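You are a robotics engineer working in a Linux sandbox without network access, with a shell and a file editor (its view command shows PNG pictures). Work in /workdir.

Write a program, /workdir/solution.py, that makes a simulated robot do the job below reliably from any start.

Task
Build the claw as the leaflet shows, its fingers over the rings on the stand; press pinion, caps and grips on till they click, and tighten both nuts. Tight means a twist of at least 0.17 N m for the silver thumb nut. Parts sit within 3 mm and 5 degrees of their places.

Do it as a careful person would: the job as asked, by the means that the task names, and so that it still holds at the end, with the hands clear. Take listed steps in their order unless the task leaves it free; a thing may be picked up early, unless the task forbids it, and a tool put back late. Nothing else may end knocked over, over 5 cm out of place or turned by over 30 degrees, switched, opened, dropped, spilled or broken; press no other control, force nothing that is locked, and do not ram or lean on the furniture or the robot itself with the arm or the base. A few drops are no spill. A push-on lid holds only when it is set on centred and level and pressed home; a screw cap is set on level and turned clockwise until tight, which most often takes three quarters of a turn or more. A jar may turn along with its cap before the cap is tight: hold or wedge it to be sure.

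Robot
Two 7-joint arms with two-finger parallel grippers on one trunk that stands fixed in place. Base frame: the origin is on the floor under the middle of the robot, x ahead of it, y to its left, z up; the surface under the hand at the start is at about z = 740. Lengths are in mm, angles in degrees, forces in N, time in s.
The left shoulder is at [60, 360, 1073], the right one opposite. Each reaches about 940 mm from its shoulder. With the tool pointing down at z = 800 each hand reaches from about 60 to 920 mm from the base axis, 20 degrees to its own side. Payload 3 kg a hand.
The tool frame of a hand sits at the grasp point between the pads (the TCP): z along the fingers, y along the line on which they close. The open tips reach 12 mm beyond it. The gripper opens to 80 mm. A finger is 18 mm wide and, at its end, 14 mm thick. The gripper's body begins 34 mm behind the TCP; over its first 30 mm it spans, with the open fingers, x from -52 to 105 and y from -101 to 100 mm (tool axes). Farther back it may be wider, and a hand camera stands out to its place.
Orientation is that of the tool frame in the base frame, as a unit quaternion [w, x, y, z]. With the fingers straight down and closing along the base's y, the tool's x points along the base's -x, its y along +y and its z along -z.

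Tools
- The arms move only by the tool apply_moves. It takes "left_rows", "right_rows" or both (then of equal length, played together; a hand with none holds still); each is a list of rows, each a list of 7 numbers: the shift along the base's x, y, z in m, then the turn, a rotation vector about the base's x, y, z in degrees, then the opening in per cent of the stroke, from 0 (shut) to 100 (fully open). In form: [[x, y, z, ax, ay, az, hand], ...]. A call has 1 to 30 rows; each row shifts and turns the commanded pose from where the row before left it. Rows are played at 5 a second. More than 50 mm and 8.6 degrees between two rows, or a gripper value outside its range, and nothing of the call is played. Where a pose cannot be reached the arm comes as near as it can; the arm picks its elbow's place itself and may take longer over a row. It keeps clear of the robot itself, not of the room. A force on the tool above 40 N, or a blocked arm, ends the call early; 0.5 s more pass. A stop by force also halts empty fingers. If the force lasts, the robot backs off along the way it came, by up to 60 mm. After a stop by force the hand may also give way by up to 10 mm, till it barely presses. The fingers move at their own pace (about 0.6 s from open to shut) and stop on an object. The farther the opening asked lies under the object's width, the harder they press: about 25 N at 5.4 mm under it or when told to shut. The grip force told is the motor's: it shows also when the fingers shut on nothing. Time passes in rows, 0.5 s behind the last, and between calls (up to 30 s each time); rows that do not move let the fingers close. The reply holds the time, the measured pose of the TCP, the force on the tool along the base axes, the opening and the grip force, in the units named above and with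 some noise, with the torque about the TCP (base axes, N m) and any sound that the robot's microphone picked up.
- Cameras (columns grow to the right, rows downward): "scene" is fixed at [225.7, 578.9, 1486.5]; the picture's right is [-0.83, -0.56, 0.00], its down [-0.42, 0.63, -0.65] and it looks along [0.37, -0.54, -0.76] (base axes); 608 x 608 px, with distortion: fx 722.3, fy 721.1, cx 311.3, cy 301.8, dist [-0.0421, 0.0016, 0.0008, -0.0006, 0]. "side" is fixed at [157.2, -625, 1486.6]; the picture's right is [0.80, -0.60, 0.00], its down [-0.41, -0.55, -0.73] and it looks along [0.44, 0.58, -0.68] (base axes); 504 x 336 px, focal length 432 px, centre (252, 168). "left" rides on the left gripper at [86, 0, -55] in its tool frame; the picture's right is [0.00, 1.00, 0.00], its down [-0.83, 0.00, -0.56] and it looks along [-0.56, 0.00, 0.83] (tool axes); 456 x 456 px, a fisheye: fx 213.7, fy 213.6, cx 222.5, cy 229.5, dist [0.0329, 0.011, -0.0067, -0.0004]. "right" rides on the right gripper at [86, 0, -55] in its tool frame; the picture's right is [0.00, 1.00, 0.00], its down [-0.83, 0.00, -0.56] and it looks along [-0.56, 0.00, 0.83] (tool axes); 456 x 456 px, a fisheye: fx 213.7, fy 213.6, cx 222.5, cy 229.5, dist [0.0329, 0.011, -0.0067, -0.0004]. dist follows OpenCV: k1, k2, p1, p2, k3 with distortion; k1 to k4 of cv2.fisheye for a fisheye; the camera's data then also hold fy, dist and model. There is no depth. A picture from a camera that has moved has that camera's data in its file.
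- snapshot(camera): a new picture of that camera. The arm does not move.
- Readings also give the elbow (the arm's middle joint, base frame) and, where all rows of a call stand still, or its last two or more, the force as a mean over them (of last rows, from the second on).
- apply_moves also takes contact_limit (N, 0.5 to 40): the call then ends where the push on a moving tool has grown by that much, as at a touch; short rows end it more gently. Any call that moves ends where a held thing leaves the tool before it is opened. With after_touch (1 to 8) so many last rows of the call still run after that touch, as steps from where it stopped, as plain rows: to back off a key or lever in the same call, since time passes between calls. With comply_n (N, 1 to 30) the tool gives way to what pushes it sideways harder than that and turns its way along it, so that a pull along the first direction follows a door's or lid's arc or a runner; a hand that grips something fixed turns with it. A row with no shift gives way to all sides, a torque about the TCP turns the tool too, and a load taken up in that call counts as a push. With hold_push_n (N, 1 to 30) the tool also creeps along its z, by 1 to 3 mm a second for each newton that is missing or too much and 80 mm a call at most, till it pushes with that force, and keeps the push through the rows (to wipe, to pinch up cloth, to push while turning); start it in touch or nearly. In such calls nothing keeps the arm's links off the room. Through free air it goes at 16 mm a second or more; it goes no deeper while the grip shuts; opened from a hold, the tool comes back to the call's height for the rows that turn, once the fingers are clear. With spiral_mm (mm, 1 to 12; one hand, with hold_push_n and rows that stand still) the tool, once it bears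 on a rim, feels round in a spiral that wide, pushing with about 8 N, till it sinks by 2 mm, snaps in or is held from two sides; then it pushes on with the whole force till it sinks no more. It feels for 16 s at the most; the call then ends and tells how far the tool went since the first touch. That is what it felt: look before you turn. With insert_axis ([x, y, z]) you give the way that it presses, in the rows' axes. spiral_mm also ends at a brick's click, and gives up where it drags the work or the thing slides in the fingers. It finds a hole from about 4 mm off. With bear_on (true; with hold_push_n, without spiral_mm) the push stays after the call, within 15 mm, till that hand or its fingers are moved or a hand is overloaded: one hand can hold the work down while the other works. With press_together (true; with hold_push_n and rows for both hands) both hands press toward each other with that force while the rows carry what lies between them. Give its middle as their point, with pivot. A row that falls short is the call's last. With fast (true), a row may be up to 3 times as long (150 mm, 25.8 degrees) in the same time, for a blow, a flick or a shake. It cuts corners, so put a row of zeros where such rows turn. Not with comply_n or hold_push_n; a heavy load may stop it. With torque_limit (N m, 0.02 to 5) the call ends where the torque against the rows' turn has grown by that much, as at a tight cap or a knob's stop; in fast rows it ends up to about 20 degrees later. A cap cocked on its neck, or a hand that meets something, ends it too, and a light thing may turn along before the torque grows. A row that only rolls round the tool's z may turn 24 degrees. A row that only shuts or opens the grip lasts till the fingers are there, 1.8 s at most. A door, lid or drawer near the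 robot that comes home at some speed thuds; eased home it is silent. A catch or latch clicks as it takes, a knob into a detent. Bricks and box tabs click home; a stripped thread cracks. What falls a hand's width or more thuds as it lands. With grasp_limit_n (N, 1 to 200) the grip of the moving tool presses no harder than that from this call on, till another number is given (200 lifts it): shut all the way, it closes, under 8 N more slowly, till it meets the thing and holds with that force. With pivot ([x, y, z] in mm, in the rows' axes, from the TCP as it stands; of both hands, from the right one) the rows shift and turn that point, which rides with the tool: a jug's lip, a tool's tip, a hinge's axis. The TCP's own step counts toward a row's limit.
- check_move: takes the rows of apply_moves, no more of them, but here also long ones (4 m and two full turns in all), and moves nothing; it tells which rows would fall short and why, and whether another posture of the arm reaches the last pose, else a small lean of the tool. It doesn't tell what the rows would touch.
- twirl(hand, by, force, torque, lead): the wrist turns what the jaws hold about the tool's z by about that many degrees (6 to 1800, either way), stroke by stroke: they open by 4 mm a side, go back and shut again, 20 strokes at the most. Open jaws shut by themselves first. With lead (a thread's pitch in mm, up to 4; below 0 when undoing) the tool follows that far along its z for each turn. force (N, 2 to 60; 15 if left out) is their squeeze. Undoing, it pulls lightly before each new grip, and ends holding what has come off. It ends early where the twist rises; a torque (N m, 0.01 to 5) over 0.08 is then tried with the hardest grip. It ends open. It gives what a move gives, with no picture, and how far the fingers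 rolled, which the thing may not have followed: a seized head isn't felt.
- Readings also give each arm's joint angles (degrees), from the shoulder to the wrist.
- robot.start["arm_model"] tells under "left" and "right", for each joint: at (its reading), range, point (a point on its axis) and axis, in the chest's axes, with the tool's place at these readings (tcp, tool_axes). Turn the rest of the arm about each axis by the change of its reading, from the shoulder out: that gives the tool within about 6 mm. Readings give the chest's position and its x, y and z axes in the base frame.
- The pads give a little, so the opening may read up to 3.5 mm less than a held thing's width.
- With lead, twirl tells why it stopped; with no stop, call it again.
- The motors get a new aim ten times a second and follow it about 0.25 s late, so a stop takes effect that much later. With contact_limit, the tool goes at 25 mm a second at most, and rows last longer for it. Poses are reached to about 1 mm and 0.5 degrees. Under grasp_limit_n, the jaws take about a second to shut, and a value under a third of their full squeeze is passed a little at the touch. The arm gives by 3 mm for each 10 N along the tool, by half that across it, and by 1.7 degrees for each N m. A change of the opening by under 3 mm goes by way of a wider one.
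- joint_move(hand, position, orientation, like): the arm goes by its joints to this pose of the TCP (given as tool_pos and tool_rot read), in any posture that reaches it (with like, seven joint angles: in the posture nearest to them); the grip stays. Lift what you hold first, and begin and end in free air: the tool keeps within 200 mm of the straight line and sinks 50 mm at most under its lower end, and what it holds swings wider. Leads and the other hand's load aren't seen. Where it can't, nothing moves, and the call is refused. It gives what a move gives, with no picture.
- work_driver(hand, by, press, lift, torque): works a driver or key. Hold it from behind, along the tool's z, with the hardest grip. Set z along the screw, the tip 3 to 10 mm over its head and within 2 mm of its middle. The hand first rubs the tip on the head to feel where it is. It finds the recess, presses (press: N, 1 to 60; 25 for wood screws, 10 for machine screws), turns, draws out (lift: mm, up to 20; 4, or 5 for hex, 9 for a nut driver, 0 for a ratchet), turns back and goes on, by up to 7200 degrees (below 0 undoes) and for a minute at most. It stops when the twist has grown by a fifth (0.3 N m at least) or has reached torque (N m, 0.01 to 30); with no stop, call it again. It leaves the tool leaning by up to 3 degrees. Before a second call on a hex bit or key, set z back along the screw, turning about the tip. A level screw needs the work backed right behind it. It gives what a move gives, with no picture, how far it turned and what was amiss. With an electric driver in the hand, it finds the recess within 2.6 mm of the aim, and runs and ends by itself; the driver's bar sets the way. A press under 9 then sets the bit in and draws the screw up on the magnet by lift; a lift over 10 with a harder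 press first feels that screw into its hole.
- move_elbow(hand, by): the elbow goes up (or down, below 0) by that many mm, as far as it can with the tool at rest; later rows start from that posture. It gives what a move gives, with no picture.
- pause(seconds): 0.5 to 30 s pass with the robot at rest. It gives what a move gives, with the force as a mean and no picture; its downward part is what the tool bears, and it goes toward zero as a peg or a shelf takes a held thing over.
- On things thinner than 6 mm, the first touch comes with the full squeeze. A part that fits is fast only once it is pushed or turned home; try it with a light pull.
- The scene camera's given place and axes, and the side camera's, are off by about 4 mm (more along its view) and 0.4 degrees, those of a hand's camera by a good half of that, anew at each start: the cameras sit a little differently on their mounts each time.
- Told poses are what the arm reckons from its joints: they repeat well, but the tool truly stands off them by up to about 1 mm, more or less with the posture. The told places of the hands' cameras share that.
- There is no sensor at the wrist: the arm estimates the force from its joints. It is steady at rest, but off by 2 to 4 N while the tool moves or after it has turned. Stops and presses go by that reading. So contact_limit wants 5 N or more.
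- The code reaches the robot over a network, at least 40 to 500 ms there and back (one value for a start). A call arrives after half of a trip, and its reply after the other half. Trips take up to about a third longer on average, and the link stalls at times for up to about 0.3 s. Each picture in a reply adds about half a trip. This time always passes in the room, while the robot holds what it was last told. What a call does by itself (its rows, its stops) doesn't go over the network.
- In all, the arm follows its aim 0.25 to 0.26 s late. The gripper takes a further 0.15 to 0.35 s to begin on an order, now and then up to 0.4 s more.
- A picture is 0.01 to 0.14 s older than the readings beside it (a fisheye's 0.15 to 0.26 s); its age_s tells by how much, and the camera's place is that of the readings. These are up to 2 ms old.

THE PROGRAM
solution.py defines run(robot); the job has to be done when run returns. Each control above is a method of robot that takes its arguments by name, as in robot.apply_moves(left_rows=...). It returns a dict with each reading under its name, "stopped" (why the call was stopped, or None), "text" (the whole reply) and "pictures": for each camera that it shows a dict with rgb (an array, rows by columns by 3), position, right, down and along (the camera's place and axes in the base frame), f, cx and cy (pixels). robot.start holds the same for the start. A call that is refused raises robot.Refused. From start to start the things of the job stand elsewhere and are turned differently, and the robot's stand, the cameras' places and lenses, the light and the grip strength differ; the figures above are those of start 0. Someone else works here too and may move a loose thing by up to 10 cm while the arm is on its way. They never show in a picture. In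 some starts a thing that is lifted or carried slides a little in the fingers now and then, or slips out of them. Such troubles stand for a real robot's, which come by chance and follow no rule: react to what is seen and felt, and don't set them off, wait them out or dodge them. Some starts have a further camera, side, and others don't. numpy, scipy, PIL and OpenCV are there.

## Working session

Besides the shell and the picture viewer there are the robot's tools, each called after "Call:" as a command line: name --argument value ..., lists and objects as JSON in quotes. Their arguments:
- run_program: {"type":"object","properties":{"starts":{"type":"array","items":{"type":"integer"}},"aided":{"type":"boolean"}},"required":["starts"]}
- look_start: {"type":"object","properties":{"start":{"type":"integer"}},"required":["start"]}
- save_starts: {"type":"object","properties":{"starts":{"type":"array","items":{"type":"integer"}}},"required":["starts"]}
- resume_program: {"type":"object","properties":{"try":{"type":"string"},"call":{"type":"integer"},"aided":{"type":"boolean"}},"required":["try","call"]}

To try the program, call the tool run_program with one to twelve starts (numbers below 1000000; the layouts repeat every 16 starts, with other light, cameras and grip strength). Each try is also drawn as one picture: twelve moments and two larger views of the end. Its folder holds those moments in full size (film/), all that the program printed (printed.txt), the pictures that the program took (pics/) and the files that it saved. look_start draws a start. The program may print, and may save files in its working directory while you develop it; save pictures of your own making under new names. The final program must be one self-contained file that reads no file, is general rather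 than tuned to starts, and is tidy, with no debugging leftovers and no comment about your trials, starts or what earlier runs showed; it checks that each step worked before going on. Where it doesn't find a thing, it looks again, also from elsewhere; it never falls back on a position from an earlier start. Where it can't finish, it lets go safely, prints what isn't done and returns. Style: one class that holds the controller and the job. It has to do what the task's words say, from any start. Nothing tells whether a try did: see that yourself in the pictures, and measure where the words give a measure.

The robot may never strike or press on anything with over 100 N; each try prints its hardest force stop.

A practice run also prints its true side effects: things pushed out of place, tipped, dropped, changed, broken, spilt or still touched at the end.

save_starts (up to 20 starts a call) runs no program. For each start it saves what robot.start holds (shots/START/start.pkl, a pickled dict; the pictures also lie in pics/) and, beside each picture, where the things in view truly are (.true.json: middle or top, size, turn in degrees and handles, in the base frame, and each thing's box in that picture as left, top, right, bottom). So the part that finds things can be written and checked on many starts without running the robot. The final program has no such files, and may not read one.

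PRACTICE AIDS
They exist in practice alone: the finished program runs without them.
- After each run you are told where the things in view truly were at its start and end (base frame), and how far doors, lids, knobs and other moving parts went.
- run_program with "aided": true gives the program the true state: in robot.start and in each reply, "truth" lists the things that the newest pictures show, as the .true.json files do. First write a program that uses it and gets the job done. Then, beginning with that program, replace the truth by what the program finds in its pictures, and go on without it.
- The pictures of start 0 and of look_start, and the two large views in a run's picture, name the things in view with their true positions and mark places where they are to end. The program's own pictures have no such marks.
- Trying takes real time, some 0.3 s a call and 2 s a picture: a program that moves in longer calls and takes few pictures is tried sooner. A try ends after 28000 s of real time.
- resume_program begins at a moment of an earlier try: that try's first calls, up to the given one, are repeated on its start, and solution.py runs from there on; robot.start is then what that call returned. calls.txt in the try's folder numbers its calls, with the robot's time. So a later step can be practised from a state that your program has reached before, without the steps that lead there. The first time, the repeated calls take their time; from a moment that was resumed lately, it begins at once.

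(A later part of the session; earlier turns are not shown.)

```bash
cd /workdir && ls -la . src dev && wc -l src/*
```

```text
.:
total 76
drwxr-xr-x  9 agent agent  4096 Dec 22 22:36 .
drwxr-xr-x 22 root  root   4096 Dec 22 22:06 ..
drwxr-xr-x  2 agent agent  4096 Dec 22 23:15 dev
drwxr-xr-x  2 agent agent  4096 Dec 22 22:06 pics
drwxr-xr-x 21 agent agent  4096 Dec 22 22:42 runs
drwxr-xr-x 18 agent agent  4096 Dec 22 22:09 shots
-rw-r--r--  1 agent agent 32460 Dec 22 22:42 solution.py
drwxr-xr-x  2 agent agent  4096 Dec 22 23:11 src
drwxr-xr-x  3 agent agent  4096 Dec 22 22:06 start0
drwxr-xr-x  2 agent agent  4096 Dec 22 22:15 v

dev:
total 55980
drwxr-xr-x 2 agent agent     4096 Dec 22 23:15 .
drwxr-xr-x 9 agent agent     4096 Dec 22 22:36 ..
-rw-r--r-- 1 agent agent    44149 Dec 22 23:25 _all.py
-rw-r--r-- 1 agent agent      582 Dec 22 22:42 aid.py
-rw-r--r-- 1 agent agent 30310751 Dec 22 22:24 ba.pkl
-rw-r--r-- 1 agent agent     4006 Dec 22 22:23 ba.py
-rw-r--r-- 1 agent agent     1188 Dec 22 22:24 ba2.py
-rw-r--r-- 1 agent agent     3417 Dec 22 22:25 ba3.py
-rw-r--r-- 1 agent agent      397 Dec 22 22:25 ba4.py
-rw-r--r-- 1 agent agent     2021 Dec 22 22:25 ba5.py
-rw-r--r-- 1 agent agent      782 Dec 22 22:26 ba6.py
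-rw-r--r-- 1 agent agent     2142 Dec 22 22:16 base.py
-rw-r--r-- 1 agent agent      461 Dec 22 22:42 build.py
-rw-r--r-- 1 agent agent     3772 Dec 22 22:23 cam.py
-rw-r--r-- 1 agent agent      443 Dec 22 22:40 e0.py
-rw-r--r-- 1 agent agent     5863 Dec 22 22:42 e1.py
-rw-r--r-- 1 agent agent     8763 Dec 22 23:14 ff.pkl
-rw-r--r-- 1 agent agent     2807 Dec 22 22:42 lib.py
-rw-r--r-- 1 agent agent      797 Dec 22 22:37 mm.pkl
-rw-r--r-- 1 agent agent     4117 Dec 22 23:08 mm6.pkl
-rw-r--r-- 1 agent agent     1026 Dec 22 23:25 q.py
-rw-r--r-- 1 agent agent 26857284 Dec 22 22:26 standcams.pkl
-rw-r--r-- 1 agent agent     1655 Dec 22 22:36 t1.py
-rw-r--r-- 1 agent agent     1386 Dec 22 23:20 t2.py
-rw-r--r-- 1 agent agent     1272 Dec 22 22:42 wrap.py

src:
total 60
drwxr-xr-x 2 agent agent  4096 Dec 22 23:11 .
drwxr-xr-x 9 agent agent  4096 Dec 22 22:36 ..
-rw-r--r-- 1 agent agent  8801 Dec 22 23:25 a_geometry.py
-rw-r--r-- 1 agent agent  7258 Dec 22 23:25 b_kit.py
-rw-r--r-- 1 agent agent  9948 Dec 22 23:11 c_vision.py
-rw-r--r-- 1 agent agent 10493 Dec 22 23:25 d_table.py
-rw-r--r-- 1 agent agent  7649 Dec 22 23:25 e_robot.py
  205 src/a_geometry.py
  122 src/b_kit.py
  191 src/c_vision.py
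  197 src/d_table.py
  176 src/e_robot.py
  891 total
```

```bash
cd /workdir && cat src/a_geometry.py src/b_kit.py
```

```text
"""Builds the claw kit on its stand in the order of the leaflet.

Every thing is a small solid model whose edges are fitted to the hand cameras' pictures.
Lengths are in mm and angles in degrees; a pose is a 4 x 4 matrix.
"""
from functools import cache
from itertools import product
from types import SimpleNamespace

import cv2
import numpy as np
from scipy import ndimage
from scipy.spatial import ConvexHull
from scipy.spatial.transform import Rotation


# ---------------------------------------------------------------- poses

def pose(x=0.0, y=0.0, z=0.0, yaw=0.0, pitch=0.0, roll=0.0):
    matrix = np.eye(4)
    matrix[:3, :3] = Rotation.from_euler('ZYX', [yaw, pitch, roll], degrees=True).as_matrix()
    matrix[:3, 3] = x, y, z
    return matrix


def twist(vector):
    """The pose of a shift and a rotation vector."""
    matrix = np.eye(4)
    matrix[:3, :3] = cv2.Rodrigues(np.radians(np.asarray(vector[3:], float)))[0]
    matrix[:3, 3] = vector[:3]
    return matrix


def untwist(matrix):
    return np.r_[matrix[:3, 3], Rotation.from_matrix(matrix[:3, :3]).as_rotvec(degrees=True)]


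def inverse(matrix):
    return np.linalg.inv(matrix)


def apply(matrix, points):
    return np.asarray(points, float) @ matrix[:3, :3].T + matrix[:3, 3]


def heading(matrix):
    return np.degrees(np.arctan2(matrix[1, 0], matrix[0, 0]))


def lean(matrix):
    return np.degrees(np.arccos(np.clip(matrix[2, 2], -1, 1)))


def wrap(angle, period=360.0):
    return (angle + period / 2) % period - period / 2


def unit(vectors):
    return vectors / (np.linalg.norm(vectors, axis=-1, keepdims=True) + 1e-12)


def polar(radius, angle):
    angle = np.radians(angle)
    return np.stack([radius * np.cos(angle), radius * np.sin(angle)], -1)


# ---------------------------------------------------------------- solid models

def arc(x, y, radius, start=0, stop=360):
    count = int(abs(stop - start) / 7.5) + 1
    return polar(radius, np.linspace(start, stop, count, endpoint=stop - start != 360)) + (x, y)


def box(x0, x1, y0, y1, radius=0.0):
    if not radius:
        return np.array([(x1, y1), (x0, y1), (x0, y0), (x1, y0)], float)
    corners = box(x0 + radius, x1 - radius, y0 + radius, y1 - radius)
    return np.vstack([arc(x, y, radius, 90 * i, 90 * i + 90) for i, (x, y) in enumerate(corners)])


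def teeth(radius, angles):
    """The outline of gear teeth of module 2 on this pitch radius."""
    flank = [(-2.5, -1.6), (0, -1.25), (2, -0.4), (2, 0.4), (0, 1.25), (-2.5, 1.6)]
    return np.array([polar(radius + out, angle + np.degrees(side / (radius + out)))
                     for angle in angles for out, side in flank])


def along(line, step, closed=True):
    """Evenly spread points of a polyline, and its direction at each."""
    line = np.vstack([line, line[:1]]) if closed else np.asarray(line, float)
    sides = np.diff(line, axis=0)
    ends = np.r_[0, np.cumsum(np.linalg.norm(sides, axis=1))]
    count = max(int(ends[-1] / step), 12)
    at = (np.arange(count) + 0.5) * ends[-1] / count
    side = np.searchsorted(ends, at) - 1
    return line[side] + unit(sides)[side] * (at - ends[side])[:, None], unit(sides)[side]


def level(points, z):
    return np.c_[points, np.full(len(points), float(z))]


def prism(outline, low, high, top=1.0, foot=1.0, side=1.0):
    """An upright prism; top, foot and side say how far its edges are trusted in a picture."""
    return SimpleNamespace(outline=outline, low=low, high=high, top=top, foot=foot, side=side)


def mark(line, z, facing=1, ink=0, closed=True):
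    """A line on a level face: the rim of a hole or a label, or a light (1) or dark (-1) stroke."""
    return SimpleNamespace(line=line, z=z, facing=facing, ink=ink, closed=closed)


def solid(prisms, marks=(), step=1.0, cell=0.25):
    """Samples the edges of a model and rasters its footprints."""
    rows = []
    for body in prisms:
        body.points, direction = along(body.outline, step)
        body.normals = direction[:, ::-1] * (1, -1)
        for z, facing, weight in ((body.high, 1, body.top), (body.low, -1, body.foot)):
            if weight:
                rest = np.tile([facing, body.high - body.low, weight, 0], (len(direction), 1))
                rows.append(np.c_[level(body.points, z), level(direction, 0), level(body.normals, 0), rest])
        body.cell, body.corner = cell, body.outline.min(0) - 10
        cells = (body.outline - body.corner) / cell
        inside = np.zeros(tuple((cells.max(0) + 10 / cell).astype(int)), np.uint8)
        cv2.fillPoly(inside, [np.round(cells[:, ::-1] * 16).astype(np.int32)], 1, shift=4)
        body.depth = (ndimage.distance_transform_edt(inside) - ndimage.distance_transform_edt(1 - inside)) * cell
    for item in marks:
        points, direction = along(item.line, step, item.closed)
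        rest = np.tile([0, 0, 0, item.facing, 0, 3 if item.ink else 1, item.ink], (len(points), 1))
        rows.append(np.c_[level(points, item.z), level(direction, 0), rest])
    rows = np.vstack(rows)
    centre = np.average([np.r_[np.argwhere(body.depth > 0).mean(0) * cell + body.corner, (body.low + body.high) / 2]
                         for body in prisms], 0, [(body.depth > 0).sum() * (body.high - body.low) for body in prisms])
    return SimpleNamespace(prisms=prisms, cell=cell, step=step, points=rows[:, :3], tangents=rows[:, 3:6],
                           normals=rows[:, 6:9], facing=rows[:, 9], wall=rows[:, 10], weight=rows[:, 11],
                           ink=rows[:, 12], centre=centre)


def rests(shape, rolls):
    """The poses in which a shape lies still on level ground, its centre over the origin; upright first."""
    faces = ConvexHull(shape.points - shape.centre).equations
    feet = -faces[:, :3] * faces[:, 3:]
    stable = faces[(feet @ faces[:, :3].T + faces[:, 3]).max(1) < 0.02]
    found = [pose(*-shape.centre[:2])]
    for x, y, z, depth in stable[np.argsort(-stable[:, 3])]:
        tip, way = np.degrees(np.arccos(np.clip(-z, -1, 1))), 0 if rolls else np.degrees(np.arctan2(y, x))
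        rest = pose(z=-depth, yaw=way, pitch=tip) @ pose(yaw=-way) @ pose(*-shape.centre)
        if -depth < 22 and all(lean(rest @ inverse(other)) > 12 for other in found):
            found.append(rest)
    return found


def depth_in(body, points):
    """How far points lie within a prism's footprint; below 0 outside it."""
    cells = np.clip((points[..., :2] - body.corner) / body.cell + 0.5, 0, np.array(body.depth.shape) - 1).astype(int)
    return body.depth[cells[..., 0], cells[..., 1]]


def gap(points, things):
    """The least distance, up to 9 mm, from some points to things given as (shape, place)."""
    least = 9.0
    for shape, place in things:
        local = apply(inverse(place), points)
        for body in shape.prisms:
            apart = np.maximum(local[:, 2] - body.high, body.low - local[:, 2])
            near = apart < least
            least = np.maximum(apart[near], -depth_in(body, local[near])).min(initial=least)
    return least


def covered(shape, points, eye, margin):
    """Which points the shape, grown by the margin, hides from the eye (all in the shape's frame)."""
    rays = eye - points
    rise = np.where(np.abs(rays[:, 2]) < 1e-6, 1e-6, rays[:, 2])
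    hidden = np.zeros(len(points), bool)
    for body in shape.prisms:
        ends = np.clip((np.array([[body.low - margin], [body.high + margin]]) - points[:, 2]) / rise, 0, 1)
        some = np.flatnonzero((ends[0] != ends[1]) & ~hidden)
        share = np.linspace(ends[0, some], ends[1, some], 14)
        hidden[some] = (depth_in(body, points[some] + share[..., None] * rays[some]) > -margin).any(0)
    return hidden


def edges_seen(shape, eye):
    """Points, directions, weights and inks of the edges that show from the eye (in the shape's frame)."""
    rays = eye - shape.points
    face = rays[:, 2] * shape.facing > 0
    slant = (unit(rays) * shape.normals).sum(1)
    wall = shape.wall * slant / np.linalg.norm(rays, axis=1)
    weight = shape.weight * (face | (slant > 0)) * np.where(face & (slant > 0), 0.5, 1)
    weight = weight * np.where((wall > 0.004) & (wall < 0.014), 0.3, 1)
    rows = [np.c_[shape.points, shape.tangents, weight, shape.ink][weight > 0]]
    for body in shape.prisms:
        if body.side:
            front = ((eye[:2] - body.points) * body.normals).sum(1) > 0
            heights = np.arange(body.low + 1, body.high - 0.9, shape.step)
            for index in np.flatnonzero(front != np.roll(front, 1)):
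                x, y = (body.points[index] + body.points[index - 1]) / 2
                rows.append(np.array([[x, y, z, 0, 0, 1, body.side, 0] for z in heights]))
    rows = np.vstack(rows)
    rows = rows[~covered(shape, rows[:, :3], eye, -2 * shape.cell)]
    return rows[:, :3], rows[:, 3:6], rows[:, 6], rows[:, 7]


# ---------------------------------------------------------------- the kit

def holes(places, top, radius=2.75):
    return [mark(arc(x, y, radius), z, facing) for x, y in places for z, facing in ((top, 1), (0, -1))]


def capped(radius, height):
    return solid([prism(arc(0, 0, radius), 0, height - 1.1, top=0.6),
                  prism(arc(0, 0, radius - 1.1), height - 1.1, height, top=0.6, foot=0, side=0)],
                 [mark(arc(0, 0, 2.8), 0, -1)], step=0.7)


def finger(side):
    knee, tip = np.array([64.0, -12.1]), np.array([99.0, -26.9])
    corner = polar(7.04, 73.2)
    outline = np.vstack([arc(0, 0, 7, 79.3, 259.3), knee - corner, arc(*tip, 7, -112.9, 67.1), knee + corner])
    return solid([prism((outline * (1, side))[::side], 0, 8),
                  prism(arc(tip[0], tip[1] * side, 3), 8, 22.5, top=0.3, foot=0.3)],
                 holes([(0, 0), (38, -7.2 * side)], 8))


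def stand():
    deck = np.vstack([arc(80, 48, 10, 0, 90), [(-4, 58)], arc(-40, 40, 6, 108, 180), arc(-42, -3, 4, 180, 270),
                      [(-6.5, -7)], arc(-0.5, -52, 6, 180, 270), arc(80, -48, 10, 270, 360)])
    pivots = [(x, y * side, side) for x, y in ((0, 18.2), (38, 11)) for side in (1, -1)]
    prisms = [prism(deck, -4, -0.3, side=0), prism(box(-76, 166, -76, 76), -47, -35.3, side=0),
              prism(box(127, 153, -46, 46), -35, 7.7, side=0),
              prism(box(-57.6, -11.6, -45.4, -19.4), -32, -16.5, 0, 0, 0)]
    prisms += [prism(arc(x, y, 2.5), 0, 9.4, 0, 0, 0) for x, y, _ in pivots]
    prisms += [prism(arc(x, 0, 2.5), 0, 22, 0, 0, 0) for x in (-36, 56)]
    marks = [mark(polar(np.array([9, 56]), 35 * side) + (x, y), 0, ink=1, closed=False) for x, y, side in pivots]
    marks += [mark(arc(139.75, y, 9.95), 8.05, ink=-1) for y in (19.96, -19.96)]
    return solid(prisms, marks, step=3, cell=0.5)


def tray(*ribs):
    rims = [box(-123, 123, y - 2, y + 2) for y in (-107, 107)] + [box(x - 2, x + 2, -109, 109) for x in (-121, 121)]
    return solid([prism(box(-123, 123, -109, 109, 8), 0, 4, top=0, side=0)] + [prism(rim, 0, 7.9, 0, 0, 0) for rim in rims]
                 + [prism(box(x - 2.5, x + 2.5, -80, -25), 4, 12, 0, 0, 0) for x in ribs],
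                 [mark(box(-123, 123, -109, 109, 8), 7.5)], step=6, cell=0.5)


PIN = prism(arc(50, 0, 2.5), 8, 23.5, top=0.2, foot=0.2, side=0.5)
SHAPES = {
    'servo': solid([prism(box(-20, 20, -10, 10), 0, 30), prism(box(-27, 27, -9, 9), 20, 22, foot=0.3, side=0),
                    prism(arc(10, 0, 2.9), 30, 36, 0.5, 0.5, 0.5), prism(box(-38, -27, -4, 4), 19, 23, 0, 0, 0)],
                   [mark(box(-17, -4, -8.5, 8.5), 30)]),
    'arm': solid([prism(np.vstack([[(14.07, 6.5)], teeth(18, range(45, 326, 20)), [(14.07, -6.5)],
                                   arc(50, 0, 6.5, -90, 90)]), 0, 8, foot=0.5, side=0), PIN], holes([(0, 0)], 8)),
    'pinion': solid([prism(teeth(10, range(0, 360, 36)), 0, 8, side=0.3), prism(arc(0, 0, 6.8), 8, 15.7, foot=0)],
                    [mark(arc(0, 0, 3), 0, -1)], step=0.7),
    'link': solid([prism(np.vstack([arc(0, 0, 6.5, 90, 270), arc(50, 0, 6.5, -90, 90)]), 0, 8), PIN],
                  holes([(0, 0)], 8)),
    'spacer': solid([prism(arc(0, 0, 6), 0, 10)], holes([(0, 0)], 10), step=0.7),
    'cover': solid([prism(box(-56, 56, -23, 23), 0, 5, side=0)], holes([(-46, 0), (46, 0)], 5), step=1.5),
    'nut': solid([prism(arc(0, 0, 11.7), 0, 12.5)], holes([(0, 0)], 12.5)),
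    'left finger': finger(1),
    'right finger': finger(-1),
    'cap': capped(6.5, 12),
    'grip': capped(8.5, 19),
    'stand': stand(),
    'dark tray': tray(),
    'blue tray': tray(14.6, 70.6),
    'leaflet': solid([prism(np.array([(0, 0), (240, 0), (158, 250)], float), -218, 218)], step=20, cell=1),
}

# Redness, blueness and lightness beside the table's wood, and how far each may stray.
WHITE = (-0.1, 0.14, 0.45), (0.06, 0.07, 0.3)
ORANGE = (0.41, -0.3, -0.08), (0.1, 0.14, 0.4)
COLOURS = {
    'servo': ((-0.3, 0.6, -0.35), (0.12, 0.1, 0.4)), 'link': ((-0.74, 0.16, -0.13), (0.16, 0.09, 0.4)),
    'pinion': ((0.68, 0.2, -0.25), (0.2, 0.12, 0.4)), 'spacer': ((0.06, -0.2, -0.25), (0.09, 0.2, 0.45)),
    'cover': ((0.08, -0.62, -0.03), (0.1, 0.2, 0.4)), 'grip': ((-0.12, 0.27, -0.68), (0.07, 0.08, 0.18)),
    'arm': WHITE, 'nut': WHITE, 'cap': WHITE, 'left finger': ORANGE, 'right finger': ORANGE,
    'stand': ((-0.14, 0.23, -0.33), (0.06, 0.07, 0.22)), 'dark tray': ((-0.12, 0.24, -0.52), (0.06, 0.08, 0.2)),
    'blue tray': ((-0.32, 0.39, -0.14), (0.08, 0.09, 0.35)),
}
# The turn after which a part looks the same again.
PERIODS = dict.fromkeys(SHAPES, 360) | {'cover': 180, 'pinion': 36, 'spacer': 0, 'nut': 0, 'cap': 0, 'grip': 0}


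def hold(x, y, width, low, high, yaw=0.0, cost=0.0):
    """A spot for the jaws on a part, between two heights; yaw None is round, and cost None not good for fitting."""
    return SimpleNamespace(x=x, y=y, width=width, low=low, high=high, yaw=yaw, cost=cost)


def finger_holds(side):
    return ([hold(x, -0.189 * x * side, 14, 1.3, 8, -10.7 * side, cost)
             for x, cost in ((50, 0), (58, 1), (42, 2), (30, None), (18, None), (6, None))]
            + [hold(x, (15 - 0.423 * x) * side, 14, 1.3, 8, -22.9 * side, None) for x in (76, 90)]
            + [hold(99, -26.9 * side, 6, 10, 23, None, None)])


PIN_HOLD = hold(50, 0, 5, 10, 24, None, None)
HOLDS = {
    'servo': [hold(13, 0, 20, 21, 30)] + [hold(x, 0, 20, 16, 30, 0, None) for x in (0, -8, 8, -15, 15)],
    'arm': [hold(x, 0, 13, 1.3, 8, 0, cost) for x, cost in ((31, 0), (37, 2), (44, 5))]
    + [hold(0, 0, 40, 1.3, 8, yaw, None) for yaw in (-5, 15, -25)] + [PIN_HOLD],
    'link': [hold(x, 0, 13, 1.3, 8, 0, abs(x - 36) / 5) for x in (36, 30, 42, 24, 16, 8)] + [PIN_HOLD],
    'cover': [hold(x, 0, 46, -1.5, 5, 0, abs(x) / 4) for x in (0, -12, 12)],
    'left finger': finger_holds(1), 'right finger': finger_holds(-1),
    'pinion': [hold(0, 0, 14, 9.2, 16, None), hold(0, 0, 24, 1.3, 8, None, None)],
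    'spacer': [hold(0, 0, 12, 4.7, 10, None), hold(0, 0, 12, 1.3, 10, None, None)],
    'nut': [hold(0, 0, 24, 3, 13, None)], 'cap': [hold(0, 0, 13, 2.5, 11.5, None)],
    'grip': [hold(0, 0, 17, 4.7, 19, None)],
}
RESTS = {kind: rests(SHAPES[kind], PERIODS[kind] < 180) for kind in HOLDS}
# How far above its place a part meets what it goes on.
ENTRIES = {'servo': 15, 'arm': 9.5, 'pinion': 8, 'link': 9.5, 'spacer': 22, 'cover': 12, 'nut': 7,
           'left finger': 16, 'right finger': 16, 'cap': 8, 'grip': 15}

# The leaflet's steps: each part and its place on the stand.
LEAFLET = [('servo', pose(-34.6, -32.4, -31)), ('arm', pose(0, 18.2, 0, 35)), ('arm', pose(0, -18.2, 0, -35)),
           ('pinion', pose(-24.6, -32.4, 0, 12)), ('link', pose(38, 11, 0, 35)), ('link', pose(38, -11, 0, -35)),
           ('spacer', pose(56, 0, 0)), ('spacer', pose(-36, 0, 0)), ('cover', pose(10, 0, 10)),
           ('nut', pose(-36, 0, 15)), ('nut', pose(56, 0, 15)),
           ('left finger', pose(40.96, 46.88, 8)), ('right finger', pose(40.96, -46.88, 8)),
           ('cap', pose(78.96, 39.68, 16)), ('cap', pose(78.96, -39.68, 16)),
           ('cap', pose(40.96, 46.88, 16)), ('cap', pose(40.96, -46.88, 16)),
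           ('grip', pose(139.96, 19.98, 16)), ('grip', pose(139.96, -19.98, 16))]
```

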